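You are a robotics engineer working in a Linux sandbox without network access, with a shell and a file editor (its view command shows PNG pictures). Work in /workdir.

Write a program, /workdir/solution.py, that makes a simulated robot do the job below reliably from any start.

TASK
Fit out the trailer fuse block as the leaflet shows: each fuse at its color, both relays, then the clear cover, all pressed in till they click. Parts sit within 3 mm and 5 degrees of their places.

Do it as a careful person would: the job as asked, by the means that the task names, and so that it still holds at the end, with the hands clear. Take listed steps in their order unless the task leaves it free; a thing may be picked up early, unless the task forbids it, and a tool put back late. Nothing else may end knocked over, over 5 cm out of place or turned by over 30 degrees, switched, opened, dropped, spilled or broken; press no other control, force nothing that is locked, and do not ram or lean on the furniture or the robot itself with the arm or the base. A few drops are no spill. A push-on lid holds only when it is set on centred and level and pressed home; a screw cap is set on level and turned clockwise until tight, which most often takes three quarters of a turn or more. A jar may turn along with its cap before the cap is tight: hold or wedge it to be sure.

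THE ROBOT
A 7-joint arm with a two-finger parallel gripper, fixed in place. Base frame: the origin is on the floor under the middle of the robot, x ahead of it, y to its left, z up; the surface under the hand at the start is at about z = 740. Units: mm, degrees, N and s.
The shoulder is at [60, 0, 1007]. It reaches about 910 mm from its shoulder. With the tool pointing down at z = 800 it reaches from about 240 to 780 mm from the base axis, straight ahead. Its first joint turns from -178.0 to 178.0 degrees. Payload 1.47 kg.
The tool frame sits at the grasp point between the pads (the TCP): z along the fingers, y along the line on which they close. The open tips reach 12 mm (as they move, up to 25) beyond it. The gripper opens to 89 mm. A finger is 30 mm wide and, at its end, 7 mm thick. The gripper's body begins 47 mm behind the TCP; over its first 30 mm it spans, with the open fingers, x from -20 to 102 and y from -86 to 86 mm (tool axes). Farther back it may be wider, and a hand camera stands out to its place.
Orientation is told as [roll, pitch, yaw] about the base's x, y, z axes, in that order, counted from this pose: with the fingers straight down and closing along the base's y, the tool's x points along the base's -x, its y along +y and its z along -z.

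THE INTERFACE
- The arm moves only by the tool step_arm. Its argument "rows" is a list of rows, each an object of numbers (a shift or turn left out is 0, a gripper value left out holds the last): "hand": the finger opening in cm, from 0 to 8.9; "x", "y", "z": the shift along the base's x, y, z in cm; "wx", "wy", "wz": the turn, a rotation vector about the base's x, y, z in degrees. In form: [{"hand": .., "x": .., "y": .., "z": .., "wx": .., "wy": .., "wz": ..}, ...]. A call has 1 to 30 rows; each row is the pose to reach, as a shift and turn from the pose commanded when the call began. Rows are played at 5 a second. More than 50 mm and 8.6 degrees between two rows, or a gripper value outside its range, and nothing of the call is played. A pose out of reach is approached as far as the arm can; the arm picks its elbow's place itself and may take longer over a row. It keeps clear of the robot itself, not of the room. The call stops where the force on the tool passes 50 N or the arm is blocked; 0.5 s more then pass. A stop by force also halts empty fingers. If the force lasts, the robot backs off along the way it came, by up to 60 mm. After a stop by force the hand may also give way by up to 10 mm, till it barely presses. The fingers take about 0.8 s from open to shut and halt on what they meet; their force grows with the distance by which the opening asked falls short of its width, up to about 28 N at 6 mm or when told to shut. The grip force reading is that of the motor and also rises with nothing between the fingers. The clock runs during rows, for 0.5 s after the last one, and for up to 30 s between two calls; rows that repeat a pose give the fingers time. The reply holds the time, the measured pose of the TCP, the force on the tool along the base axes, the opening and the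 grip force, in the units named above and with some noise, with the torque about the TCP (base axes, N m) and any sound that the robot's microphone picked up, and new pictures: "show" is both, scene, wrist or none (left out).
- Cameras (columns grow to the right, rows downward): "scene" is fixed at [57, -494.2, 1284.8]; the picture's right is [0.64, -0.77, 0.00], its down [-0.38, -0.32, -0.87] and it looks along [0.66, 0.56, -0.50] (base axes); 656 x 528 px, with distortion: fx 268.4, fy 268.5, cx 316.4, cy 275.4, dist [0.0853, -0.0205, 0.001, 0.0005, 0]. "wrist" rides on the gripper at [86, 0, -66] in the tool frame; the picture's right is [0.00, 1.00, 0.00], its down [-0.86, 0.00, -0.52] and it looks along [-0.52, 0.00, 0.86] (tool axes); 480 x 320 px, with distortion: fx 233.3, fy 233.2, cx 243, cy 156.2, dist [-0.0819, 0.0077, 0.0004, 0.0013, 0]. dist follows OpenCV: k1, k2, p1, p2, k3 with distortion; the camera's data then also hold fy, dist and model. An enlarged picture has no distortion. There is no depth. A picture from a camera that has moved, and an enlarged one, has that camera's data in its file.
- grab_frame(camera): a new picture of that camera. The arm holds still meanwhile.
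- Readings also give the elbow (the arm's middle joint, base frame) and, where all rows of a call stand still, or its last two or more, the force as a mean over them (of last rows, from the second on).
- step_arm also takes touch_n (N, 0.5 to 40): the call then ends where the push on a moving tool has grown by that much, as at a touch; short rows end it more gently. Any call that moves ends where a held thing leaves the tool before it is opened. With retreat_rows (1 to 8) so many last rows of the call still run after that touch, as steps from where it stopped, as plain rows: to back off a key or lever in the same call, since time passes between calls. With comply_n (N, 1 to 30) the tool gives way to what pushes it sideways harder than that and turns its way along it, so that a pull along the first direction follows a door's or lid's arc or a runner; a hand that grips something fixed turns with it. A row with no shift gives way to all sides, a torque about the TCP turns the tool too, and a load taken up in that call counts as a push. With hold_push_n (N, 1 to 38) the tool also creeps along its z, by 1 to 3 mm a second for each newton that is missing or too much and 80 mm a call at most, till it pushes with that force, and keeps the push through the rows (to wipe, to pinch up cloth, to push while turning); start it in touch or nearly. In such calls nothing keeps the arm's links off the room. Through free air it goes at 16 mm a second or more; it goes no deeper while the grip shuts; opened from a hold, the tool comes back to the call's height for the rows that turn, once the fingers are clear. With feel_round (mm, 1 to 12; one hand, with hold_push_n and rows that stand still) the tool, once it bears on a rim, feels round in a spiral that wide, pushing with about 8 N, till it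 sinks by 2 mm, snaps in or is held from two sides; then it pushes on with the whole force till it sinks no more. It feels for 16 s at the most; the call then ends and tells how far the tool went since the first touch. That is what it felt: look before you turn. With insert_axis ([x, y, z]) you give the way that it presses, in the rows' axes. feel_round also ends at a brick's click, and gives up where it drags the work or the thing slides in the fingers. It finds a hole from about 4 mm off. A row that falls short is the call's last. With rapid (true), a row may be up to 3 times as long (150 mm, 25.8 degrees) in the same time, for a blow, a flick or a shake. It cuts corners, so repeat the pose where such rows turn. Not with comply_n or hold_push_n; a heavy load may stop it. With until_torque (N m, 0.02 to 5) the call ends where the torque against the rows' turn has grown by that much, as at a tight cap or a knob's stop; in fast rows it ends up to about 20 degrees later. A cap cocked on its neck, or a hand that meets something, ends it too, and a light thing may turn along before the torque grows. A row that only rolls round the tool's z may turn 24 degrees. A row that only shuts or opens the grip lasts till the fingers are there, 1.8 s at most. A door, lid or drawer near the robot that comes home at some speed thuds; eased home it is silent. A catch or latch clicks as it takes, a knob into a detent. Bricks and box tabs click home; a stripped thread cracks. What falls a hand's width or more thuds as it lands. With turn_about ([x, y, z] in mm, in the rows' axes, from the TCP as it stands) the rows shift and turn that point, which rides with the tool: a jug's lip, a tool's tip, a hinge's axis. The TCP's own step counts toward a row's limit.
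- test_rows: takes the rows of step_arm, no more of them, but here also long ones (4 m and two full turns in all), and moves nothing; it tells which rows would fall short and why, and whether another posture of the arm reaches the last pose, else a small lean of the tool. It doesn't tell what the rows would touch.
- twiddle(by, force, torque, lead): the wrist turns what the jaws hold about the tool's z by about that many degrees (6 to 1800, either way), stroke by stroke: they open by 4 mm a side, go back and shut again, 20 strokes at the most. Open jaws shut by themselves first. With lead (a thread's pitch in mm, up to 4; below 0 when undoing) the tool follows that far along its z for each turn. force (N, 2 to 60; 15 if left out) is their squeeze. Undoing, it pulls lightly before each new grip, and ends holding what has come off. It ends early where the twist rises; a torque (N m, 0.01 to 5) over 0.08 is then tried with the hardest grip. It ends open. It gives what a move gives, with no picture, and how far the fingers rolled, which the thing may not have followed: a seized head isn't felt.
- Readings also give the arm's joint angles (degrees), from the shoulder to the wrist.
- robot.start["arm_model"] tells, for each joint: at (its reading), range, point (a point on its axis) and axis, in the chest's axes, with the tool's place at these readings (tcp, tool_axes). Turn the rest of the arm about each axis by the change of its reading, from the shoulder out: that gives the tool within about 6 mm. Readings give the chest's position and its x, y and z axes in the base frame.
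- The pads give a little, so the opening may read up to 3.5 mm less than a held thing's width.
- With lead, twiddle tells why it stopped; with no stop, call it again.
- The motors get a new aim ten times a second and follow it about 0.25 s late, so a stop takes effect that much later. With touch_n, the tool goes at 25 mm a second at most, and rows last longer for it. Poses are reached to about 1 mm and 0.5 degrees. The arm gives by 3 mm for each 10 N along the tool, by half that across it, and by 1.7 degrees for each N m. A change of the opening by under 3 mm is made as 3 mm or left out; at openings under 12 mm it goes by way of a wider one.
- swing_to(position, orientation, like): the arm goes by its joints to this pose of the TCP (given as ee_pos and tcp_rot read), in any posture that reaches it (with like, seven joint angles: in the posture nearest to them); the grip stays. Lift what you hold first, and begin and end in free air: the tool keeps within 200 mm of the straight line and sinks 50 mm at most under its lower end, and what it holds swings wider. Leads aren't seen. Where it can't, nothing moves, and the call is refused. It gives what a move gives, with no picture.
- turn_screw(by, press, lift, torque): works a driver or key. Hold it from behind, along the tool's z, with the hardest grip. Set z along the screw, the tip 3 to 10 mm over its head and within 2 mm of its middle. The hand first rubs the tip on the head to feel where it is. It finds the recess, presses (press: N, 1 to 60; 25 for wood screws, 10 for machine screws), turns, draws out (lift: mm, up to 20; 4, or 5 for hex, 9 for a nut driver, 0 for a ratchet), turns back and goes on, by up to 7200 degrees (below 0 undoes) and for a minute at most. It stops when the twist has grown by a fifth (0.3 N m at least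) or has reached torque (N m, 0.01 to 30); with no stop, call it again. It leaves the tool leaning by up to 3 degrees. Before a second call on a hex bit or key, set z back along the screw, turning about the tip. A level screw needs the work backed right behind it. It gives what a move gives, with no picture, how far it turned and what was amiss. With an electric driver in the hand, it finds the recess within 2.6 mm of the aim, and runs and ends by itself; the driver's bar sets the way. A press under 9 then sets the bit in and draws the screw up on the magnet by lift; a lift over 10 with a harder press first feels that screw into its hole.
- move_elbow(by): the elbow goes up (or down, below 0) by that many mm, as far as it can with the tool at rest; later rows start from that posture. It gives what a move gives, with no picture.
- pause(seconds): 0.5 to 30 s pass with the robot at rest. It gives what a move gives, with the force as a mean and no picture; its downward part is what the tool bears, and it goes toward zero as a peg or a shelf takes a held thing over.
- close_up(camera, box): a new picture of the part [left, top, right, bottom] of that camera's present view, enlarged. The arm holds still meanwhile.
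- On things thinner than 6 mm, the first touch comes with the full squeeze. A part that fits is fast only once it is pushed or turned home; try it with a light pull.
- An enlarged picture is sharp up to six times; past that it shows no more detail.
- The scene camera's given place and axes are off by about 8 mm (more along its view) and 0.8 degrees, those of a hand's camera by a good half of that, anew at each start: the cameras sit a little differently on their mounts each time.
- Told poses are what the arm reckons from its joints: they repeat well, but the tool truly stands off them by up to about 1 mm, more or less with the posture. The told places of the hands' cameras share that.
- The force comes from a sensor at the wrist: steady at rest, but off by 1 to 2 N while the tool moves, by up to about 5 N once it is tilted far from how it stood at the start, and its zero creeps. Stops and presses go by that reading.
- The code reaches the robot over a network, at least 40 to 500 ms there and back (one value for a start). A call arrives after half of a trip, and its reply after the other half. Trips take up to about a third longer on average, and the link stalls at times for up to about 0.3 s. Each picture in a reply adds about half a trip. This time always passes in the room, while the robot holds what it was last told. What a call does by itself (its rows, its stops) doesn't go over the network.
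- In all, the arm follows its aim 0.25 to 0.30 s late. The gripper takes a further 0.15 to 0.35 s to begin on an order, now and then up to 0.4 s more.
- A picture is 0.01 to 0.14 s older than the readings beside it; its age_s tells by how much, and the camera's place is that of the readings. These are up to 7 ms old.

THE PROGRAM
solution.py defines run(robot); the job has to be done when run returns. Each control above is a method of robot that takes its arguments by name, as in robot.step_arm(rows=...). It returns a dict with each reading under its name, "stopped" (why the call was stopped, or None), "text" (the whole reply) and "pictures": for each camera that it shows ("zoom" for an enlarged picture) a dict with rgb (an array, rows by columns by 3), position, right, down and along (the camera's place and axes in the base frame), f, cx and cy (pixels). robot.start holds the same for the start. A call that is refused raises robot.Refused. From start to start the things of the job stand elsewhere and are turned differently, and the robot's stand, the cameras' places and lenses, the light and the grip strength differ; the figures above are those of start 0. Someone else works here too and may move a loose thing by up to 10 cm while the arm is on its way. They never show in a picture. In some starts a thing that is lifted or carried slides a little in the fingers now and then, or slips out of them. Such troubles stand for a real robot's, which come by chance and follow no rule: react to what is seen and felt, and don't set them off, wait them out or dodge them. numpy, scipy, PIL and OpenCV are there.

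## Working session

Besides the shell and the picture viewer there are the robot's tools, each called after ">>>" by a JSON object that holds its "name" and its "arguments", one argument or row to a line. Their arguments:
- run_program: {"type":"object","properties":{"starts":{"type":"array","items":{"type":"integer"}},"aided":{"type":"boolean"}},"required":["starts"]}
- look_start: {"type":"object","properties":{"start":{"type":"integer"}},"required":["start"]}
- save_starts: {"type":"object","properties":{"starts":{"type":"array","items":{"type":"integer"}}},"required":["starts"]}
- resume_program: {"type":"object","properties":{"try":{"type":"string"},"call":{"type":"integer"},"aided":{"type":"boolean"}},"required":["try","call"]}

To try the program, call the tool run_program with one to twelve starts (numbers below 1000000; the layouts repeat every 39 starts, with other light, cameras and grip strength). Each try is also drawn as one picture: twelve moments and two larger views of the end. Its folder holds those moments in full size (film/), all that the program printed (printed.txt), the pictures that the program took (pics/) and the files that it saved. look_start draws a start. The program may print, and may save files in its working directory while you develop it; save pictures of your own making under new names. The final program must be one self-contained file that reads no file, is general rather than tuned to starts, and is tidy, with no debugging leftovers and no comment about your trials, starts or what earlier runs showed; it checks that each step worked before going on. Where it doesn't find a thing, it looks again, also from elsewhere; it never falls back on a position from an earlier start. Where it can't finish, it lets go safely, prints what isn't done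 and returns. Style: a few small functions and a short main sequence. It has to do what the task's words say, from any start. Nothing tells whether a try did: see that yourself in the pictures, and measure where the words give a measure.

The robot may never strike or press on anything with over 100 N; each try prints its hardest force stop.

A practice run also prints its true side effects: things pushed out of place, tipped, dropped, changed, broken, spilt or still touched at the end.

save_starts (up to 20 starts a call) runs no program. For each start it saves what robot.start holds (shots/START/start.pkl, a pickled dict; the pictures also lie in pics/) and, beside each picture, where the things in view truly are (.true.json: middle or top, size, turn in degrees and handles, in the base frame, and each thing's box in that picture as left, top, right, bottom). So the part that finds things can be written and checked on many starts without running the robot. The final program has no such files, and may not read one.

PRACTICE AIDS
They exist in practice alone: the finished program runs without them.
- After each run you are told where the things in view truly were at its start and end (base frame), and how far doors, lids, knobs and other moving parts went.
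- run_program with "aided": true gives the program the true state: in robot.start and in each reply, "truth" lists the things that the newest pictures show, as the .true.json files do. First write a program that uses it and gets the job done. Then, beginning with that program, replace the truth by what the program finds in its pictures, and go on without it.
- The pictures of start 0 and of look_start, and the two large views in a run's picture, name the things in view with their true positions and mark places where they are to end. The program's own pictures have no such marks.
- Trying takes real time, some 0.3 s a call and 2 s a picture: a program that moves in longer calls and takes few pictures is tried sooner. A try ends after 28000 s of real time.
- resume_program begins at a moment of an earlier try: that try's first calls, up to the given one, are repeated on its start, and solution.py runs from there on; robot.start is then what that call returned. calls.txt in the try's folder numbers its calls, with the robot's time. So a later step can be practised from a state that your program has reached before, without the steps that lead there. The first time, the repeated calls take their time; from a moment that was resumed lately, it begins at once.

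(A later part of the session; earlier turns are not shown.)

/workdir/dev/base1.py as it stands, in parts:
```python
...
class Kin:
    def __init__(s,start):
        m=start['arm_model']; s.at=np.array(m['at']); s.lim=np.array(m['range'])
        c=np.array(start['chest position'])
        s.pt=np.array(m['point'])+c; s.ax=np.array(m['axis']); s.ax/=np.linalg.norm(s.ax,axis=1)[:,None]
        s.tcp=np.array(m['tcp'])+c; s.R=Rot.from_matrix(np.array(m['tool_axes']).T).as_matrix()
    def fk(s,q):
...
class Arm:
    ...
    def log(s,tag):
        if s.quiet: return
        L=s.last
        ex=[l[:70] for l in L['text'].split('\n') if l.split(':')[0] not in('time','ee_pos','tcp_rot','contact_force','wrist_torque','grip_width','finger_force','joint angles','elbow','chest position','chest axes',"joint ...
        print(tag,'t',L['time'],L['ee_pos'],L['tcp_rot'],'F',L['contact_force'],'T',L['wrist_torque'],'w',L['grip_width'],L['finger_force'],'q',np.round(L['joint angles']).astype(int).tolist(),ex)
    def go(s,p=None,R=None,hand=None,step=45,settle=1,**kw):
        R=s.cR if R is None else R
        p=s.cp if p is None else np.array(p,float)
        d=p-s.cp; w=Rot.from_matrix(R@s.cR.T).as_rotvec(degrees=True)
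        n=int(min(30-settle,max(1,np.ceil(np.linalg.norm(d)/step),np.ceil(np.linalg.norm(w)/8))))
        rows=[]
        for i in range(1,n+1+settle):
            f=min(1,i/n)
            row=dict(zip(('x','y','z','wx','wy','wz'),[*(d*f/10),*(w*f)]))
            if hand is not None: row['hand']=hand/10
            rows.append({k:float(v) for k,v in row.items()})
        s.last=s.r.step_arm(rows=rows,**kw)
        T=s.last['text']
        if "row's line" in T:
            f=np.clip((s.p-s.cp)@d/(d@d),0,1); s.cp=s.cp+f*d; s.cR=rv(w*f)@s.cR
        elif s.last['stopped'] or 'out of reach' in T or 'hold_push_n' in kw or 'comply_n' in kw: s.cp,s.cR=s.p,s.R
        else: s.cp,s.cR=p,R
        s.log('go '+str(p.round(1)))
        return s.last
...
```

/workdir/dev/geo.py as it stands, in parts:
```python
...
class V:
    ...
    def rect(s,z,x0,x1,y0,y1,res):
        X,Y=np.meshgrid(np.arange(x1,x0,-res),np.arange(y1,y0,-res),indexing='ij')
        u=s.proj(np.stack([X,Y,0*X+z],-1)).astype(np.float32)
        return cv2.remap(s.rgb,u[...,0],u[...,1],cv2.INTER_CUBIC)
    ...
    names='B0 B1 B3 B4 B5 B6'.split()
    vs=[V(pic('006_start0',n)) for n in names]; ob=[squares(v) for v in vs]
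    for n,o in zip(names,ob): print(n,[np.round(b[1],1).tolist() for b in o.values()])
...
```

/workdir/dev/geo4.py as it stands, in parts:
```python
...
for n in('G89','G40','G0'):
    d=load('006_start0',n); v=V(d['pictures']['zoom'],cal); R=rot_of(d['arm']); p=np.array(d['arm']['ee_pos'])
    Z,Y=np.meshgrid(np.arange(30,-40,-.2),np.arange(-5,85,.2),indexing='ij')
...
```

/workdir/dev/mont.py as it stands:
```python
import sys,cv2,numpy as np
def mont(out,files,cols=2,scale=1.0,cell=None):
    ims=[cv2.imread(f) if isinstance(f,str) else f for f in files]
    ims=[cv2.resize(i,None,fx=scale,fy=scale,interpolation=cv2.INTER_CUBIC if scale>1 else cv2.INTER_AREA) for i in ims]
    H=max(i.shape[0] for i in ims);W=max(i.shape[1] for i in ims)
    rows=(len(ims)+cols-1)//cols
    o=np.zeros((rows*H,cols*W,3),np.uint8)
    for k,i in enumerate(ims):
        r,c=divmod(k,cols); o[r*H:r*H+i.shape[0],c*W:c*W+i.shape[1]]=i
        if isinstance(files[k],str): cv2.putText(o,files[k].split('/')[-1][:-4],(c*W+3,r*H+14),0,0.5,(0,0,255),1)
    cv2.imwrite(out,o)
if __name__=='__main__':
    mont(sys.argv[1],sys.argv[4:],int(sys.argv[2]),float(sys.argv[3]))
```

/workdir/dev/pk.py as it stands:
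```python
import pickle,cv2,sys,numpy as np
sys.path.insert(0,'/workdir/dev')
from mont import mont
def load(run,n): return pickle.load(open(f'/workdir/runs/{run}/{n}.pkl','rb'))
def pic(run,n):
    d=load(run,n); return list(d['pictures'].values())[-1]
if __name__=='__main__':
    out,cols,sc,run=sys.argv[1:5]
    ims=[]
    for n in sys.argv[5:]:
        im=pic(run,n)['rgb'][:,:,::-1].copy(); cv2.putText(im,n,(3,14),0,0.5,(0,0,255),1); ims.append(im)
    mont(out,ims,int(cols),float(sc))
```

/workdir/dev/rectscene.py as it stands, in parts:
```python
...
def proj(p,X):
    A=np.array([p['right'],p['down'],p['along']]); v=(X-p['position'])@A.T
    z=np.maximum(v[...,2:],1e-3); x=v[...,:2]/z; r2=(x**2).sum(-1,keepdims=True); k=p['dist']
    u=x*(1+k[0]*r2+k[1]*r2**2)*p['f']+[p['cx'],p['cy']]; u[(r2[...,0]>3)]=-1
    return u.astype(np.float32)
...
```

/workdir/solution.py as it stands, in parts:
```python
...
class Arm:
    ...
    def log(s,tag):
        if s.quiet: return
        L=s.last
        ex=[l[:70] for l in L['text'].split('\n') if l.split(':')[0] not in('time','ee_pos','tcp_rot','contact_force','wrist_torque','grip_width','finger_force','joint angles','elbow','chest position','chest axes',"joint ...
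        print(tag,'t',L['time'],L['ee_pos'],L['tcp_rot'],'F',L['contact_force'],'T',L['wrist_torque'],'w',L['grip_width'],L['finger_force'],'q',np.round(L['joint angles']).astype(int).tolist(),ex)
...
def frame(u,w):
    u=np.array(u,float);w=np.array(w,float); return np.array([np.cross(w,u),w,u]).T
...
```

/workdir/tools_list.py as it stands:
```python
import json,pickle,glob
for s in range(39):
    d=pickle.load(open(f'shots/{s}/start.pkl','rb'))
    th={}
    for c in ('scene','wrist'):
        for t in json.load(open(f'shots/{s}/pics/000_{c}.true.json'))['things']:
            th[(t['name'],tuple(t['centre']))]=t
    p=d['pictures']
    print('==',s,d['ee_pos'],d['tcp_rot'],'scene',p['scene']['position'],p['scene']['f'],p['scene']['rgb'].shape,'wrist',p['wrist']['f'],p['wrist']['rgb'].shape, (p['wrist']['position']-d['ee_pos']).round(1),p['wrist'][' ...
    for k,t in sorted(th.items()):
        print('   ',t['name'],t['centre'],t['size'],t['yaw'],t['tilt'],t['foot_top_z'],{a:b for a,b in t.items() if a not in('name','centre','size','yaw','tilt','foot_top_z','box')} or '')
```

View /workdir/pics/m.png

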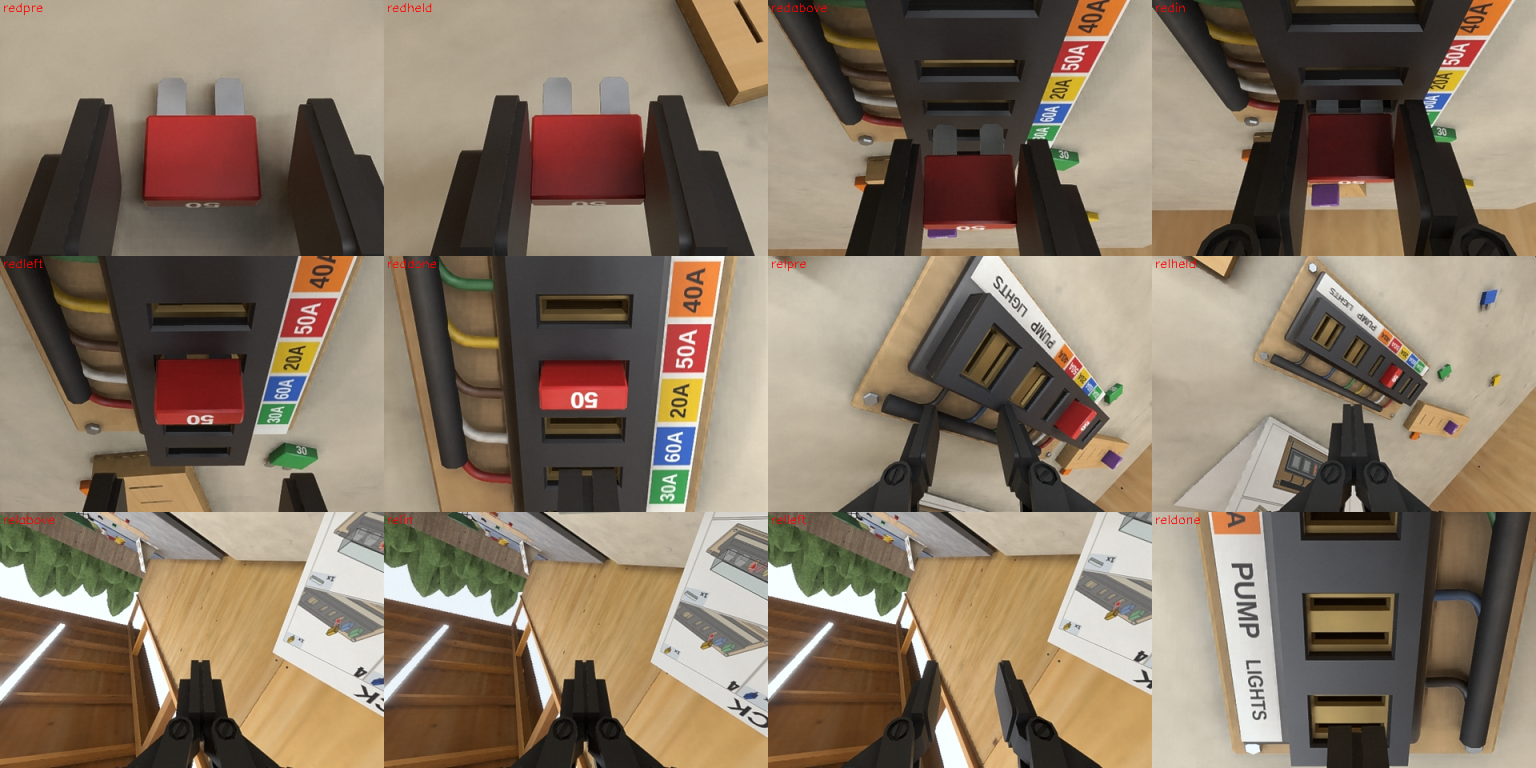

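```bash
mkdir -p /workdir/src && cd /workdir && cat > src/a_core.py <<'EOF'
"""Fits out the trailer fuse block: five fuses, two relays, then the clear cover.

Lengths are in mm, angles in degrees, and poses are 4 x 4 matrices in the base frame.
"""
from dataclasses import dataclass
from itertools import product

import cv2
import numpy as np
from scipy.optimize import least_squares
from scipy.spatial.transform import Rotation

TABLE = 740.0
X, Y, Z = np.eye(3)
FINGERS_DOWN = np.diag([-1.0, 1.0, -1.0])
RANDOM = np.random.default_rng(0)


class Setback(Exception):
    """A step did not work out; the caller looks again and tries anew."""


# ---------------------------------------------------------------- geometry

def shift(vector):
    """Pose (or poses) of a pure shift."""
    vector = np.asarray(vector, float)
    result = np.tile(np.eye(4), vector.shape[:-1] + (1, 1))
    result[..., :3, 3] = vector
    return result


def pose_of(axes, origin=(0, 0, 0)):
    """Pose (or poses) whose axes are the columns of `axes`."""
    result = shift(np.broadcast_to(origin, np.shape(axes)[:-1]))
    result[..., :3, :3] = axes
    return result


def turn(vector):
    """Pose (or poses) of a pure turn by a rotation vector."""
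    return pose_of(Rotation.from_rotvec(vector, degrees=True).as_matrix())


def flat_pose(x, y, z, yaw):
    return shift([x, y, z]) @ turn(yaw * Z)


def carry(pose, points):
    """Points given in the frame of `pose` (or of many poses), in the outer frame."""
    points = np.asarray(points, float)
    if points.ndim == 1:
        return pose[..., :3, :3] @ points + pose[..., :3, 3]
    return points @ np.swapaxes(pose[..., :3, :3], -1, -2) + pose[..., None, :3, 3]


def inverse(pose):
    return np.linalg.inv(pose)


def turn_between(start, end):
    """Rotation vector that takes the axes of `start` to those of `end`."""
    change = end[..., :3, :3] @ np.swapaxes(start[..., :3, :3], -1, -2)
    return Rotation.from_matrix(change).as_rotvec(degrees=True)


def norm(vectors):
    return np.linalg.norm(vectors, axis=-1)


def unit(vectors):
    return vectors / np.maximum(norm(vectors), 1e-9)[..., None]


def grid(*axes):
    return np.array(list(product(*axes)), float)


@dataclass
class Box:
    pose: np.ndarray
    size: tuple

    def corners(self):
        return carry(self.pose, grid(*[(-0.5, 0.5)] * 3) * self.size)

    def distance(self, points):
        beyond = np.abs((points - self.pose[:3, 3]) @ self.pose[:3, :3]) - np.divide(self.size, 2)
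        return norm(np.maximum(beyond, 0)) + np.minimum(beyond.max(-1), 0)


# ---------------------------------------------------------------- the robot's body

def tip_length(opening):
    """How far the finger tips reach beyond the TCP."""
    return np.interp(opening, [0, 9, 29, 42, 59, 75, 89], [24.3, 25.3, 25.2, 24.2, 21.5, 17.3, 12])


def finger_balls(opening):
    """Points (x, y, z, radius) on both fingers, in the tool frame."""
    half, tip = opening / 2, tip_length(opening)
    across = np.linspace(-15, 15, 5)
    one = np.vstack([grid(across, half + np.array([0, 7]), tip - np.array([0, 8, 16]), [0]),
                     grid(across[::2], half + np.array([0, 12]), tip - np.array([18, 30, 42]), [0])])
    return np.vstack([one, one * [1, -1, 1, 1]])


def hand_balls(opening):
    """Balls (x, y, z, radius) that cover the gripper behind its fingers, and the camera."""
    half, tip = opening / 2, tip_length(opening)
    one = np.array([[0, half + 8, tip - 50, 16], [0, half + 23, tip - 66, 19], [0, 42, -72, 22],
                    [0, 22, -112, 39]])
    middle = [[0, 0, -66, 22], [0, 0, -150, 42], [0, 0, -190, 45], [-42, 0, -115, 20],
              [88, 0, -76, 22], [62, 0, -110, 22]]
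    return np.vstack([one, one * [1, -1, 1, 1], middle])


class Kinematics:
    """The arm's chain, for many postures at once."""

    def __init__(self, start):
        model = start["arm_model"]
        chest = shift(start["chest position"])
        self.zero = np.array(model["at"])
        self.low, self.high = np.array(model["range"]).T
        self.points = carry(chest, model["point"])
        self.axes = unit(np.array(model["axis"]))
        axes = Rotation.from_matrix(np.transpose(model["tool_axes"])).as_matrix()
        self.tool = chest @ pose_of(axes, model["tcp"])
        self.shoulder = self.points[0]

    def forward(self, joints):
        """Tool poses, and each joint's place and axis."""
        link, points, axes = np.tile(np.eye(4), (len(joints), 1, 1)), [], []
        for point, axis, angle in zip(self.points, self.axes, (joints - self.zero).T):
            points.append(carry(link, point))
            axes.append(link[:, :3, :3] @ axis)
            step = turn(angle[:, None] * axis)
            step[:, :3, 3] = point - step[:, :3, :3] @ point
            link = link @ step
        return link @ self.tool, np.stack(points, 1), np.stack(axes, 1)

    def converge(self, goals, joints, steps=25):
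        """Postures near `joints` that reach `goals`, and whether each does so within its limits."""
        for _ in range(steps):
            tool, points, axes = self.forward(joints)
            error = np.hstack([goals[:, :3, 3] - tool[:, :3, 3], 200 * np.radians(turn_between(tool, goals))])
            rates = np.concatenate([np.cross(axes, tool[:, None, :3, 3] - points), 200 * axes], 2)
            damped = np.swapaxes(rates, 1, 2) @ rates + 60 * np.eye(6)
            change = np.degrees(rates @ np.linalg.solve(damped, error[..., None]))[..., 0]
            change[:, :6] *= np.minimum(1, 25 / (np.abs(change[:, :6]).max(1, keepdims=True) + 1e-9))
            joints = (joints + change + 180) % 360 - 180
        inside = ((joints > self.low + 8) & (joints < self.high - 8)).all(1)
        return joints, inside & (norm(error) < 1) & (joints[:, 3] < 148)

    def postures(self, goals):
        """Several postures for each goal, with how awkward each is (infinite if it is no solution)."""
        seeds = np.array([[-0.5 * q3, 25, q3, 90, q5, 70, 0] for q3 in (0, 35, -35) for q5 in (0, 75, -75)])
        reach = carry(goals, -240 * Z) - self.shoulder
        joints = np.tile(seeds, (len(goals), 1))
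        joints[:, 0] += np.repeat(np.degrees(np.arctan2(reach[:, 1], reach[:, 0])), len(seeds))
        goals = np.repeat(goals, len(seeds), 0)
        tool = self.forward(joints)[0]
        across = np.einsum("ni,nij->nj", goals[:, :3, 0], tool[:, :3, :2])
        joints[:, 6] = np.degrees(np.arctan2(across[:, 1], across[:, 0]))
        joints, solved = self.converge(goals, joints)
        free = np.array([90, 60, 0, 130, 60, 0, 140])
        cost = np.maximum(np.abs(joints) - free, 0) @ [1, 1, 0.5, 2, 0.5, 0, 1.5]
        cost += 2 * np.maximum(np.abs(joints[:, 5] - 65) - 50, 0)
        return joints.reshape(-1, len(seeds), 7), np.where(solved, cost, np.inf).reshape(-1, len(seeds))


class Room:
    """What the robot has to keep clear of: the table top and named boxes."""

    def __init__(self):
        self.boxes = {"robot": Box(shift([-100, 0, 900]), (500, 260, 500))}

    def clearance(self, centres, radii, ignore=()):
        """Smallest gap between a set of balls (or each of many sets) and the room."""
        gap = np.full(centres.shape[:-1], 500.0) if "table" in ignore else centres[..., 2] - TABLE
        for name, box in self.boxes.items():
            if name not in ignore:
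                gap = np.minimum(gap, box.distance(centres))
        return (gap - radii).min(-1)


class Arm:
    """Moves the robot and keeps its latest readings."""

    def __init__(self, robot, room):
        self.robot, self.room, self.chain = robot, room, Kinematics(robot.start)
        self.reply = robot.start
        self.aim = self.pose
        self.load = np.zeros((0, 4))

    @property
    def pose(self):
        axes = Rotation.from_euler("xyz", self.reply["tcp_rot"], degrees=True).as_matrix()
        return pose_of(axes @ FINGERS_DOWN, self.reply["ee_pos"])

    @property
    def joints(self):
        return np.array(self.reply["joint angles"], float)

    @property
    def opening(self):
        return self.reply["grip_width"]

    def link_clearance(self, points):
        """Gap between the room and the forearm and wrist, given the joints' places."""
        forearm = points[:, 3, None] + np.linspace(0, 1, 5)[:, None] * (points[:, 5] - points[:, 3])[:, None]
        return self.room.clearance(np.concatenate([forearm, points[:, 6:]], 1), 55, ignore=("robot",))

    def clearance(self, joints):
        """Gap between the room and the arm, with its hand and load, for each posture."""
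        tool, points, _ = self.chain.forward(joints)
        tips = grid([0], np.array([-1, 1]) * (self.opening / 2 + 3), [tip_length(self.opening) - 10], [18])
        balls = np.vstack([tips, hand_balls(self.opening), self.load])
        return np.minimum(self.room.clearance(carry(tool, balls[:, :3]), balls[:, 3]), self.link_clearance(points))

    def route(self, goal):
        """Postures along a short, free way to the posture `goal`; None if none is found."""
        ends = np.array([self.joints, goal])
        along = np.linspace(0, 1, 25)[:, None]
        margin = np.minimum(30, self.clearance(ends) - 3)
        margin = np.minimum(30, np.minimum(margin[0] + 150 * along, margin[1] + 150 * (1 - along)))[:, 0]
        straight = ends[0] + along * (ends[1] - ends[0])
        bows = np.hstack([np.sin(np.pi * along), 0.4 * np.sin(2 * np.pi * along)])
        for spread, count in ((0, 1), (7, 150), (15, 200), (30, 400)):
            ways = straight + bows @ RANDOM.normal(0, spread, (count, 2, 7))
            tool = self.chain.forward(ways.reshape(-1, 7))[0][:, :3, 3].reshape(count, -1, 3)
            free = (self.clearance(ways.reshape(-1, 7)).reshape(count, -1) >= margin).all(1)
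            free &= ((ways > self.chain.low - 2) & (ways < self.chain.high + 2)).all((1, 2))
            if free.any():
                length = norm(np.diff(tool, axis=1)).sum(1) + norm(np.diff(ways, axis=1)).sum(1)
                way = ways[np.argmin(np.where(free, length, np.inf))]
                legs = int(max(np.abs(ends[1] - ends[0]) / [30, 30, 40, 30, 50, 50, 120])) + (4 if spread else 1)
                return way[np.linspace(0, 24, legs + 1).round().astype(int)[1:]]
        return None

    def travel(self, goal, joints):
        """Goes through free air to the pose `goal`, in the posture `joints`."""
        way = self.route(joints)
        if way is None:
            raise Setback("no free way found")
        for pose, posture in zip([*self.chain.forward(way)[0][:-1], goal], way):
            angles = Rotation.from_matrix(pose[:3, :3] @ FINGERS_DOWN).as_euler("xyz", degrees=True)
            try:
                self.reply = self.robot.swing_to(position=pose[:3, 3].tolist(), orientation=angles.tolist(),
                                                 like=posture.tolist())
            except self.robot.Refused as refusal:
                raise Setback(f"swing refused: {refusal}") from refusal
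            self.aim = self.pose if self.reply["stopped"] else pose
            if self.reply["stopped"]:
                raise Setback(self.reply["stopped"])

    def move(self, goal, step=40.0, rests=1, **options):
        """Goes straight to the pose `goal`; tells whether the move was stopped."""
        offset, spin = goal[:3, 3] - self.aim[:3, 3], turn_between(self.aim, goal)
        count = int(np.clip(np.ceil(max(norm(offset) / step, norm(spin) / 7)), 1, 30 - rests))
        rows = [dict(zip(("x", "y", "z", "wx", "wy", "wz"), np.r_[share * offset / 10, share * spin].tolist()))
                for share in np.minimum(np.arange(1, count + rests + 1) / count, 1)]
        self.reply = self.robot.step_arm(rows=rows, **options)
        if "row's line" in self.reply["text"]:
            share = np.clip((self.pose - self.aim)[:3, 3] @ offset / (offset @ offset + 1e-9), 0, 1)
            self.aim = pose_of((turn(share * spin) @ self.aim)[:3, :3], self.aim[:3, 3] + share * offset)
        elif self.reply["stopped"] or "out of reach" in self.reply["text"]:
            self.aim = self.pose
        else:
            self.aim = goal
        return bool(self.reply["stopped"])

    def move_by(self, vector, **options):
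        return self.move(shift(vector) @ self.aim, **options)

    def grip(self, opening):
        self.reply = self.robot.step_arm(rows=[{"hand": float(opening) / 10}] * 4)


# ---------------------------------------------------------------- the hand camera

class View:
    """An undistorted picture and the place it was taken from."""

    def __init__(self, picture, camera):
        self.rgb, self.camera = picture["rgb"], camera
        self.told = Camera.told_pose(picture)
        self.focal, self.centre = picture["f"], np.array([picture["cx"], picture["cy"]])

    @property
    def pose(self):
        return self.told @ self.camera.correction

    def project(self, points):
        pose = self.pose
        local = (points - pose[:3, 3]) @ pose[:3, :3]
        return self.centre + self.focal * local[..., :2] / np.maximum(local[..., 2:], 1)

    def on_level(self, pixels, height):
        """Where the rays through `pixels` meet the level at `height`."""
        pose, pixels = self.pose, np.asarray(pixels, float)
        rays = np.concatenate([(pixels - self.centre) / self.focal, np.ones_like(pixels[..., :1])], -1) @ pose[:3, :3].T
        return pose[:3, 3] + rays * (height - pose[2, 3]) / rays[..., 2:]


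class Camera:
    """Aims the hand camera and takes its pictures."""

    def __init__(self, arm):
        self.arm, self.lens = arm, arm.robot.start["pictures"]["wrist"]
        self.mount = inverse(arm.pose) @ self.told_pose(self.lens)
        self.correction = np.eye(4)

    @staticmethod
    def told_pose(picture):
        axes = np.transpose([picture["right"], picture["down"], picture["along"]])
        return pose_of(Rotation.from_matrix(axes).as_matrix(), picture["position"])

    def shoot(self, target, span):
        """A picture, from where the camera is, that shows `span` mm around `target`."""
        local = carry(inverse(self.arm.pose @ self.mount @ self.correction), target)
        size = np.array(self.lens["rgb"].shape[1::-1])
        half = size / 2 * np.clip(self.lens["f"] * span / local[2] / size[1], 0.1, 1)
        middle = np.clip([self.lens["cx"], self.lens["cy"]] + self.lens["f"] * local[:2] / local[2], half, size - half)
        box = np.r_[middle - half, middle + half].round().astype(int).tolist()
        return View(self.arm.robot.close_up(camera="wrist", box=box)["pictures"]["zoom"], self)

    def aim_at(self, target, offset, spin=0):
        """Brings the camera to about `offset` from `target`, facing it."""
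        outward = unit((target - self.arm.chain.shoulder) * [1, 1, 0])
        goals, costs = [], []
        for back, up, extra in product((0, 40, 90, 150, 230), (0, 50), (0, 45, -45, 90, -90)):
            eye = target + offset - back * outward + up * Z
            along = unit(target - eye)
            right = unit(np.cross(along, carry(turn((spin + extra) * Z), outward) + 0.3 * Z))
            goals.append(pose_of(np.transpose([right, np.cross(along, right), along]), eye) @ inverse(self.mount))
            costs.append(back + up + abs(extra) / 2)
        joints, awkward = self.arm.chain.postures(np.array(goals))
        costs = awkward + np.array(costs)[:, None] + 0.1 * norm(joints - self.arm.joints)
        costs[self.arm.clearance(joints.reshape(-1, 7)).reshape(costs.shape) < 30] = np.inf
        for index in np.argsort(costs, None)[:4]:
            goal, posture = np.unravel_index(index, costs.shape)
            if np.isfinite(costs[goal, posture]) and self.arm.route(joints[goal, posture]) is not None:
                self.arm.travel(goals[goal], joints[goal, posture])
                self.arm.move(self.arm.aim)
                return
        raise Setback("no place to look from")

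    def look(self, target, offset, span, spin=0):
        self.aim_at(np.asarray(target, float), np.asarray(offset, float), spin)
        return self.shoot(target, span)
EOF
cat > dev/t_kin.py <<'EOF'
import sys,pickle,time; sys.path.insert(0,'/workdir/src')
from a_core import *
ch=set()
for s in range(39):
    st=pickle.load(open(f'/workdir/shots/{s}/start.pkl','rb'))
    ch.add((tuple(np.round(st['chest position'])),tuple(np.round(st.get('chest axes',[[0]])[0],2))))
    if s%4==0: print(s,st['ee_pos'],st['tcp_rot'],st['joint angles'])
print(ch, st.keys())
class R: start=st
a=Arm(R,Room())
def E(r,p,y,pos): return pose_of(Rotation.from_euler('xyz',[r,p,y],degrees=True).as_matrix()@FINGERS_DOWN,pos)
G=np.array([E(0,p,y,[500,-200,760]) for p in(0,62,-28) for y in range(0,360,45)])
t=time.time(); j,c=a.chain.postures(G); print(time.time()-t)
for k in range(len(G)):
    i=c[k].argmin(); print(k//8,k%8*45,np.isfinite(c[k]).sum(),c[k,i].round(),j[k,i].round(),a.link_clearance(a.chain.forward(j[k,i][None])[1]).round())
EOF
python dev/t_kin.py
```

```text
0 [415.8, 203.6, 1020.3] [0.0, 0.0, 0.2] [64.9, -15.6, -31.4, 121.8, -8.5, 71.8, -143.0]
4 [459.8, 40.0, 1039.2] [-0.1, 0.0, -0.1] [85.6, -40.4, -59.7, 118.3, -34.2, 85.8, -143.9]
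8 [408.1, -343.9, 1051.8] [0.0, 0.1, 0.0] [-58.0, 2.0, 13.7, 100.6, -0.5, 77.5, 135.7]
12 [377.8, 102.8, 1062.4] [0.0, 0.0, 0.1] [69.1, -38.1, -36.8, 126.8, -21.8, 85.6, -139.7]
16 [427.9, -92.7, 1078.8] [0.0, 0.0, 0.0] [-95.7, -46.2, 53.9, 115.1, 35.8, 95.2, 131.6]
20 [381.1, 88.5, 1089.0] [-0.1, 0.1, 0.1] [67.4, -37.4, -35.9, 122.1, -20.9, 89.8, -142.5]
24 [407.9, -345.2, 1030.0] [0.0, 0.0, 0.0] [-80.0, 2.6, 36.0, 104.1, -1.6, 73.8, 136.4]
28 [455.5, 239.3, 1012.2] [0.0, 0.0, 0.0] [31.2, -2.8, 0.0, 112.7, 0.0, 70.2, -148.9]
32 [504.3, -90.2, 1024.5] [0.0, -0.1, 0.0] [93.2, -60.6, -67.1, 108.1, -54.6, 99.7, -149.4]
36 [392.3, 245.5, 1086.0] [0.0, -0.1, 0.0] [43.6, -12.8, -6.2, 110.8, -1.4, 81.8, -142.3]
{((np.float64(-0.0), np.float64(-0.0), np.float64(1007.0)), (np.float64(1.0), np.float64(0.0), np.float64(0.0)))} dict_keys(['stopped', 'text', 'time', 'ee_pos', 'tcp_rot', 'contact_force', 'wrist_torque', 'grip_width', 'finger_force', 'joint angles', 'elbow', 'chest position', 'chest axes', 'pictures', 'arm_model'])
0.02304673194885254
0 0 7 17.0 [ -2.  24. -22. 125.  16.  33. 144.] [115.]
0 45 9 0.0 [-24.  23.  -0. 126.  -0.  32. 111.] [115.]
0 90 9 0.0 [-24.  23.   0. 126.  -0.  32.  66.] [115.]
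0 135 9 0.0 [-24.  23.   0. 126.  -0.  32.  21.] [115.]
0 180 9 0.0 [-24.  23.  -0. 126.  -0.  32. -24.] [115.]
0 225 9 0.0 [-24.  23.  -0. 126.  -0.  32. -69.] [115.]
0 270 9 0.0 [ -24.   23.    0.  126.   -0.   32. -114.] [115.]
0 315 6 21.0 [ -67.   31.   42.  124.  -34.   38. -135.] [115.]
1 0 0 inf [-13.  87. -14.  21.  -6. 131. 157.] [36.]
1 45 7 14.0 [ 10.  54. -19.  88. -29.  84. 143.] [35.]
1 90 9 29.0 [ 42.  46. -47. 127. -55.  38. 144.] [35.]
1 135 3 116.0 [  45.   41.  -53.  140. -149.   33. -156.] [35.]
1 180 5 114.0 [ -19.   24.  -16.  144.  139.   56. -165.] [35.]
1 225 9 25.0 [ -90.   46.   45.  124.   50.   41. -142.] [35.]
1 270 7 14.0 [ -58.   56.   19.   84.   27.   88. -143.] [35.]
1 315 0 inf [ -36.   79.   13.   35.    4.  125. -160.] [38.]
2 0 8 36.0 [-22.  20.   1. 134.  92.   9.  69.] [97.]
2 45 9 2.0 [-27.  23.  -5. 127.  55.  36.  56.] [97.]
2 90 9 2.0 [-29.  32.  -5. 109.  30.  59.  36.] [97.]
2 135 9 1.0 [-30.  40.   2.  95.   7.  72.  14.] [97.]
2 180 9 1.0 [-18.  39.  -3.  96.  -8.  71. -16.] [97.]
2 225 9 2.0 [-19.  31.   5. 111. -32.  57. -38.] [97.]
2 270 9 2.0 [-22.  22.   5. 128. -58.  34. -58.] [97.]
2 315 9 42.0 [-58.  23.  30. 134. -99.  17. -73.] [97.]
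```

```bash
cd /workdir && python - <<'EOF'
s=open('src/a_core.py').read()
s=s.replace("""seeds = np.array([[-0.5 * q3, 25, q3, 90, q5, 70, 0] for q3 in (0, 35, -35) for q5 in (0, 75, -75)])""",
"""wrists = (0, 70), (75, 50), (-75, 50), (0, -40)
        seeds = np.array([[-0.5 * q3, 25, q3, 110, *wrist, 0] for q3 in (0, 35, -35) for wrist in wrists])""")
s=s.replace("np.abs(joints[:, 5] - 65) - 50","np.abs(joints[:, 5] - 40) - 75")
open('src/a_core.py','w').write(s)
EOF
python dev/t_kin.py | tail -24 | sed -n 9,16p
python tools_list.py | grep -v '^==' | head -0; python - <<'EOF'
import json
for s in (1,3,4,7,8,10,18,23,26,28,30,31):
    th={}
    for c in ('scene','wrist'):
        for t in json.load(open(f'/workdir/shots/{s}/pics/000_{c}.true.json'))['things']: th[(t['name'],tuple(t['centre']))]=t
    print(s,[(t['name'],t['centre'],t['yaw'],t['tilt'],t['foot_top_z']) for t in th.values() if ('fuse' in t['name'].split()[-1] or t['name']=='relay') and t['tilt']!=90 and 'purple' not in t['name']])
EOF
```

```text
1 0 0 inf [-13.  87. -14.  21.  -7. 131. 157.] [36.]
1 45 9 13.0 [ 13.  55. -23.  88. -27.  84. 141.] [35.]
1 90 12 29.0 [ 43.  46. -48. 127. -54.  37. 143.] [35.]
1 135 6 100.0 [ 17.  52. -22. 147.  33. -63.  26.] [21.]
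1 180 6 89.0 [-70.  52.  23. 145. -40. -59. -26.] [21.]
1 225 12 25.0 [ -90.   47.   46.  124.   49.   41. -141.] [35.]
1 270 9 14.0 [ -60.   57.   22.   84.   25.   87. -142.] [35.]
1 315 0 inf [ -36.   79.   13.   35.    5.  125. -161.] [38.]
1 [('blue fuse', [591.0, -86.0, 749.0], 143.0, 105, [740.0, 758.0])]
3 [('blue fuse', [645.0, 114.0, 765.0], 85.0, 0, [748.0, 782.0])]
4 [('relay', [505.0, -506.0, 768.0], -90.0, 0, [749.0, 787.0])]
7 [('green fuse', [540.0, 83.0, 765.0], -90.0, 0, [747.0, 782.0])]
8 [('orange fuse', [542.0, -47.0, 750.0], 98.0, 111, [740.0, 761.0])]
10 [('relay', [627.0, -189.0, 757.0], -95.0, 105, [740.0, 773.0])]
18 [('red fuse', [559.0, 135.0, 765.0], 90.0, 0, [748.0, 782.0])]
23 [('yellow fuse', [598.0, 321.0, 765.0], -89.0, 0, [748.0, 782.0])]
26 [('relay', [396.0, -209.0, 768.0], -98.0, 0, [749.0, 787.0])]
28 []
30 [('orange fuse', [587.0, -149.0, 750.0], 89.0, 112, [740.0, 761.0]), ('relay', [501.0, -441.0, 756.0], -91.0, 104, [740.0, 772.0])]
31 [('orange fuse', [540.0, 248.0, 765.0], -90.0, 0, [747.0, 782.0]), ('relay', [365.0, -196.0, 768.0], -71.0, 0, [749.0, 787.0])]Traceback (most recent call last):
  File "/workdir/tools_list.py", line 11, in <module>
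    print('   ',t['name'],t['centre'],t['size'],t['yaw'],t['tilt'],t['foot_top_z'],{a:b for a,b in t.items() if a not in('name','centre','size','yaw','tilt','foot_top_z','box')} or '')
    ~~~~~^^^^^^^^^^^^^^^^^^^^^^^^^^^^^^^^^^^^^^^^^^^^^^^^^^^^^^^^^^^^^^^^^^^^^^^^^^^^^^^^^^^^^^^^^^^^^^^^^^^^^^^^^^^^^^^^^^^^^^^^^^^^^^^^^^^^^^^^^^^^^^^^^^^^^^^^^^^^^^^^^^^^^^^^^^^^^^^
BrokenPipeError: [Errno 32] Broken pipe
```

```bash
cd /workdir && python - <<'EOF'
s=open('src/a_core.py').read()
s=s.replace("(joints[:, 3] < 148)","(joints[:, 3] > 34)")
s=s.replace("""        free = np.array([90, 60, 0, 130, 60, 0, 140])
        cost = np.maximum(np.abs(joints) - free, 0) @ [1, 1, 0.5, 2, 0.5, 0, 1.5]
        cost += 2 * np.maximum(np.abs(joints[:, 5] - 40) - 75, 0)
""","""        beyond = np.abs(joints - [0, 20, 0, 100, 0, 40, 0]) - [90, 55, 0, 50, 60, 75, 140]
        cost = np.maximum(beyond, 0) @ [1, 1, 0.5, 2, 0.5, 2, 1.5]
""")
open('src/a_core.py','w').write(s)
import sys; sys.path.insert(0,'dev')
from geo import *
cal=np.array([-2.121,-.454,1.734,.132,.029,-.016])
ims=[]
for n,z in (('B4',787),('B5',787),('B4',765),('B5',765)):
    v=V(pic('006_start0',n),cal); im=v.rect(z,460,615,-290,10,0.4)[:,:,::-1].copy()
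    for y in range(0,-290,-10): cv2.line(im,(int((10-y)/.4),0),(int((10-y)/.4),14 if y%50==0 else 6),(0,0,255))
    for x in range(470,615,10): cv2.line(im,(0,int((615-x)/.4)),(14 if x%50==0 else 6,int((615-x)/.4)),(0,0,255))
    ims.append(im)
mont('pics/m.png',ims,2,1)
EOF
```

```text
(no output)
```

View /workdir/pics/m.png

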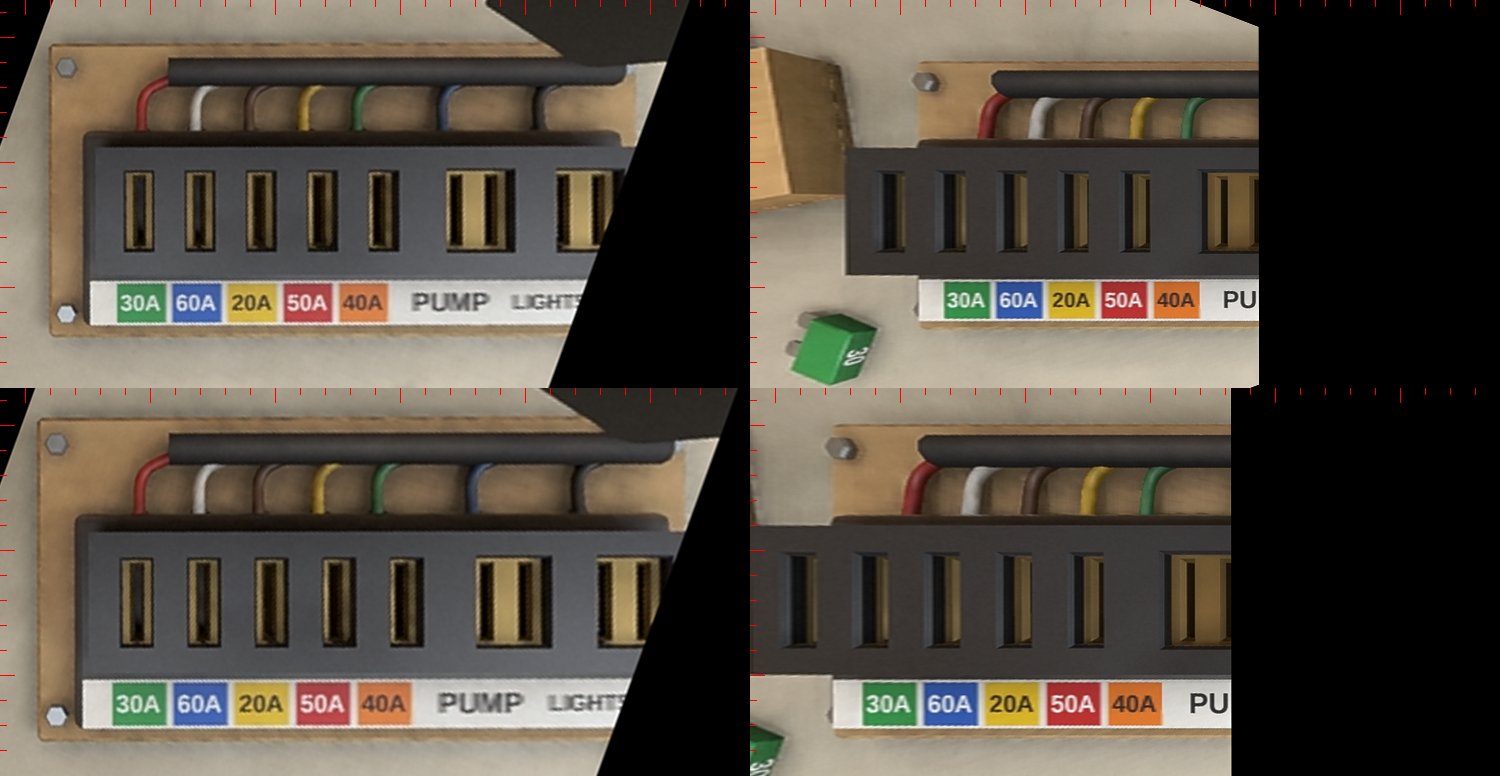

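```bash
cd /workdir && cat > src/b_block.py <<'EOF'


# ---------------------------------------------------------------- finding the block
# The block's frame lies on the table under the middle of its row of sockets:
# x points away from the label, y along the row toward the first fuse.

FUSE_ROWS = 94.1 - 24.5 * np.arange(5)
RELAY_ROWS = (-42.9, -87.0)
LABEL = np.array([[-42.1, row, 25.0] for row in FUSE_ROWS])
BAR_TOP = 47.0


def rectified(view, frame, size, scale):
    """The picture laid onto the x-y plane of `frame`: rows run along its x, columns along its y."""
    rows, columns = (np.arange(-side / 2, side / 2, scale) + scale / 2 for side in size)
    points = np.stack([*np.meshgrid(rows, columns, indexing="ij"), np.zeros((len(rows), len(columns)))], -1)
    pixels = view.project(carry(frame, points)).astype(np.float32)
    border = np.median(view.rgb.reshape(-1, 3), 0).tolist()
    return cv2.remap(view.rgb, pixels, None, cv2.INTER_LINEAR, borderValue=border)


def block_pattern(scale):
    """A plain drawing of the block from above."""
    image = np.full((170, 300, 3), (180, 170, 155), np.uint8)
    patches = [((-62, 74), (-137, 137), (170, 130, 90)), ((-53, 32), (-117, 117), (55, 55, 60)),
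               ((55, 66), (-125, 85), (50, 50, 50)), ((-52, -32), (-117, 117), (220, 220, 220))]
    patches += [((-50, -34), (row - 10, row + 10), (140, 120, 90)) for row in FUSE_ROWS]
    patches += [((-14, 14), (row - 4, row + 4), (95, 80, 50)) for row in FUSE_ROWS]
    patches += [((-14, 14), (row - 12, row + 12), (110, 90, 55)) for row in RELAY_ROWS]
    for (x0, x1), (y0, y1), colour in patches:
        image[round(85 + x0):round(85 + x1), round(150 + y0):round(150 + y1)] = colour
    return cv2.resize(image, None, fx=1 / scale, fy=1 / scale, interpolation=cv2.INTER_AREA)


def match_block(view, around, size, yaws, scale):
    """The pose near `around` at which the picture is most like the block, and how much so."""
    pattern, found = block_pattern(scale), []
    for yaw in yaws:
        frame = around @ turn(yaw * Z)
        image = rectified(view, frame @ shift(28 * Z), (size, size), scale)
        likeness = cv2.matchTemplate(image, pattern, cv2.TM_CCOEFF_NORMED)
        place = np.unravel_index(likeness.argmax(), likeness.shape)
        offset = (place + np.divide(pattern.shape[:2], 2)) * scale - size / 2
        found.append((likeness.max(), frame @ shift([*offset, 0])))
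    return max(found, key=lambda match: match[0])
EOF
cat > dev/lib.py <<'EOF'
import sys,pickle,time,json,glob,os
sys.path.insert(0,'/workdir/dev')
from mont import mont
for _f in sorted(glob.glob('/workdir/src/[a-y]_*.py')): exec(compile(open(_f).read(),_f,'exec'))
class Cam: correction=np.eye(4)
def start_view(s,cam='scene'):
    p=dict(pickle.load(open(f'/workdir/shots/{s}/start.pkl','rb'))['pictures'][cam])
    K=np.array([[p['f'],0,p['cx']],[0,p['fy'],p['cy']],[0,0,1]])
    p['rgb']=cv2.undistort(p['rgb'],K,np.array(p['dist'])); return View(p,Cam)
def truth0(s):
    th={}
    for c in ('scene','wrist'):
        for t in json.load(open(f'/workdir/shots/{s}/pics/000_{c}.true.json'))['things']: th[(t['name'],tuple(t['centre']))]=t
    return list(th.values())
def yaw_of(T): return np.degrees(np.arctan2(T[1,0],T[0,0]))
EOF
cat > dev/t_blk.py <<'EOF'
from lib import *
out={}
for s in range(39):
    v=start_view(s); sc,T=match_block(v,flat_pose(600,0,740,0),1000,range(-70,71,5),5)
    sc,T=match_block(v,T,400,np.arange(-5,5,1.),2.5); out[s]=T
    loc={}
    for t in truth0(s):
        p=carry(inverse(T),t['centre']); loc.setdefault(t['name'].split()[-1] if 'holder' not in t['name'] else t['name'],[]).append(p[:2].round().astype(int).tolist()+[round(t['yaw']-yaw_of(T))])
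    f=np.array(loc['fuse']+loc.get('relay',[]))
    print(s,round(sc,2),T[:2,3].round(),round(yaw_of(T)),'parts',f[:,:2].min(0),f[:,:2].max(0),'cover',loc.get('cover'),'leaf',loc.get('leaflet'))
pickle.dump(out,open('/workdir/dev/blocks.pkl','wb'))
EOF
python dev/t_blk.py
```

```text
0 0.7 [ 538. -148.] 0 parts [-228 -220] [ 74 486] cover [[112, -334, 73]] leaf None
1 0.68 [ 580. -237.] 1 parts [-212 -186] [128 417] cover [[79, -282, -91]] leaf None
2 0.68 [ 512. -120.] 1 parts [-148 -287] [151 260] cover [[134, -242, -102]] leaf [[323, -59, -88]]
3 0.75 [ 602. -130.] -1 parts [-211 -239] [107 449] cover [[58, -317, -82]] leaf None
4 0.77 [ 545. -248.] 0 parts [-200 -258] [ 99 446] cover [[72, -332, -102]] leaf None
5 0.72 [582. -48.] 0 parts [-162 -328] [188 354] cover [[204, -300, 67]] leaf None
6 0.79 [581. 387.] 45 parts [-218 -150] [-55 426] cover [[69, -333, -97]] leaf None
7 0.71 [ 518. -178.] 0 parts [-214 -372] [238 370] cover [[174, -366, 3]] leaf None
8 0.73 [ 542. -192.] 0 parts [-196 -224] [  0 306] cover [[78, -316, -79]] leaf [[248, -118, -91]]
9 0.81 [588. -72.] 0 parts [-120 -340] [ 90 508] cover [[152, -322, -129]] leaf None
10 0.64 [582. -58.] -1 parts [-160 -341] [ 76 482] cover [[110, -285, -88]] leaf None
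11 0.79 [ 512. -222.] 0 parts [-148 -232] [ 68 476] cover [[176, -296, -95]] leaf None
12 0.62 [582. -85.] -1 parts [-184 -265] [  2 321] cover [[66, -267, -89]] leaf None
13 0.72 [532. -88.] 0 parts [-148 -192] [144 456] cover [[144, -310, -6]] leaf None
14 0.73 [ 532. -138.] 0 parts [-190 -258] [ 72 444] cover [[268, -290, 179]] leaf None
15 0.82 [ 518. -142.] 0 parts [-178 -288] [156 422] cover [[256, -270, -93]] leaf None
16 0.74 [552. 120.] -1 parts [-160 -321] [ 36 426] cover [[101, -284, 121]] leaf None
17 0.78 [658.  27.] -1 parts [-199 -365] [ 89 443] cover [[108, -226, 84]] leaf None
18 0.76 [ 592. -250.] -1 parts [-194 -188] [ 90 384] cover [[67, -264, -82]] leaf None
19 0.59 [794. 301.] 45 parts [-253  102] [-165  729] cover [[-6, -16, -77]] leaf None
20 0.68 [ 527. -247.] 1 parts [-223 -171] [107 358] cover [[118, -238, 88]] leaf None
21 0.76 [528. -82.] 1 parts [-148 -231] [179 336] cover [[162, -307, -119]] leaf [[280, 73, -94]]
22 0.65 [ 575. -193.] 1 parts [-119 -132] [171 406] cover [[105, -306, -94]] leaf None
23 0.62 [575. -35.] 1 parts [-173 -321] [ 36 429] cover [[148, -322, -103]] leaf None
24 0.62 [ 575. -198.] -1 parts [-129 -257] [-13 415] cover [[105, -276, 89]] leaf None
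25 0.67 [ 513. -133.] 1 parts [-201 -242] [244 347] cover [[57, -430, 0]] leaf [[265, -48, -106]]
26 0.76 [523. -98.] -1 parts [-205 -278] [ 12 508] cover [[46, -275, -95]] leaf [[219, 137, -85]]
27 0.63 [ 525. -240.] -1 parts [-144 -333] [120 439] cover [[102, -310, 107]] leaf None
28 0.77 [ 528. -295.] 0 parts [-138 -367] [110 443] cover [[142, -291, -74]] leaf None
29 0.84 [ 527. -295.] 1 parts [-186 -197] [113 335] cover [[151, -173, -91]] leaf None
30 0.75 [ 542. -290.] 0 parts [-190 -257] [ 44 359] cover [[88, -232, 72]] leaf None
31 0.76 [530.   5.] 0 parts [-180 -372] [115 360] cover [[123, -288, 74]] leaf None
32 0.66 [ 655. -160.] -1 parts [-193 -320] [164 371] cover [[78, -321, 77]] leaf None
33 0.73 [690. 165.] 1 parts [-199 -362] [  5 382] cover [[131, -229, -108]] leaf None
34 0.73 [545.  13.] -1 parts [-207 -193] [123 419] cover [[126, -366, -69]] leaf [[298, 54, -68]]
35 0.63 [ 582. -142.] 0 parts [-200 -184] [-58 386] cover [[62, -264, -91]] leaf None
36 0.73 [ 575. -145.] 0 parts [-186 -230] [ 80 395] cover [[-5, -412, -160]] leaf None
37 0.69 [ 635. -185.] -1 parts [-121 -281] [177 392] cover [[106, -286, -78]] leaf None
38 0.65 [530. -92.] 2 parts [-149 -349] [103 443] cover [[121, -442, 32]] leaf [[246, 61, -95]]
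```

```bash
cd /workdir
cat > dev/build.sh <<'EOF'
#!/bin/bash
cd /workdir; cat src/[a-y]_*.py "$@" > solution.py; python -m py_compile solution.py && wc -l solution.py
EOF
chmod +x dev/build.sh
cat > dev/tail_collect.py <<'EOF'


import pickle
def run(robot):
    room=Room(); arm=Arm(robot,room); cam=Camera(arm); log=[]; truth={}
    cu=robot.close_up
    tag=['']
    class Rb:
        start=robot.start; Refused=robot.Refused
        def __getattr__(s,n): return getattr(robot,n)
        def close_up(s,**k):
            r=cu(**k); log.append((tag[0],r['pictures']['zoom'],arm.pose))
            for t in r.get('truth',[]): truth[(t['name'],tuple(np.round(np.array(t['centre'])/15)))]=t
            return r
    arm.robot=Rb()
    try:
        room.boxes['all']=Box(shift([700,0,740]),(1000,2000,540))
        best=[]
        tag[0]='first'
        for az in (0,35,-35):
            F=shift([60,0,0])@turn(az*Z)
            tgt=carry(F,[540,0,740]); eye=carry(shift([60,0,0])@turn(az/2*Z),[350,0,1200])
            v=cam.look(tgt,eye-tgt,2000)
            sc,T=match_block(v,flat_pose(*tgt,az),900,range(-60,61,5),5)
            sc,T=match_block(v,T,400,np.arange(-5,5,1.),2.5); best.append((sc,T)); print(az,round(sc,2),T[:2,3].round())
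            if sc>0.72: break
        B=max(best,key=lambda b:b[0])[1]
        room.boxes['all']=Box(B,(2000,2000,130))
        room.boxes['leaflet']=Box(B@shift([320,0,0]),(400,800,540))
        room.boxes['left']=Box(B@shift([0,1100,0]),(3000,1000,3000))
        room.boxes['back']=Box(B@shift([930,0,0]),(1000,3000,3000))
        A=B[:3,:3]
        tag[0]='survey'
        for y in (400,130,-140,-400):
            cam.aim_at(carry(B,[0,y,0]),A@[-30,0,400])
            for x in (130,-110): cam.shoot(carry(B,[x,y,0]),380)
        tag[0]='label'
        for off,spin in (([0,0,170],0),([-20,110,190],60),([-20,-110,190],-60),([-60,0,300],0)):
            cam.look(carry(B,[-25,45,25]),A@off,130,spin)
        for t in list(truth.values()):
            if t['name']=='leaflet': room.boxes['leaflet']=Box(flat_pose(*t['centre'],t['yaw']),t['size'])
        for t in sorted(truth.values(),key=lambda t:t['centre'][1]):
            n=t['name']; c=np.array(t['centre'])
            if n=='leaflet' or 'holder' in n or 'purple' in n: continue
            tag[0]=t; span,h=(260,280) if 'cover' in n else (90,210)
            try:
                for off in ([-20,0,h],[-50,100,h],[-50,-100,h]): cam.look(c,A@off,span)
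            except Setback as e: print(n,e)
    except Setback as e: print('FAIL',e)
    print('time',arm.reply['time'])
    pickle.dump(dict(log=log,truth=list(truth.values()),start={k:v for k,v in robot.start.items()}),open('data.pkl','wb'))
EOF
dev/build.sh dev/tail_collect.py
```

```text
448 solution.py
```

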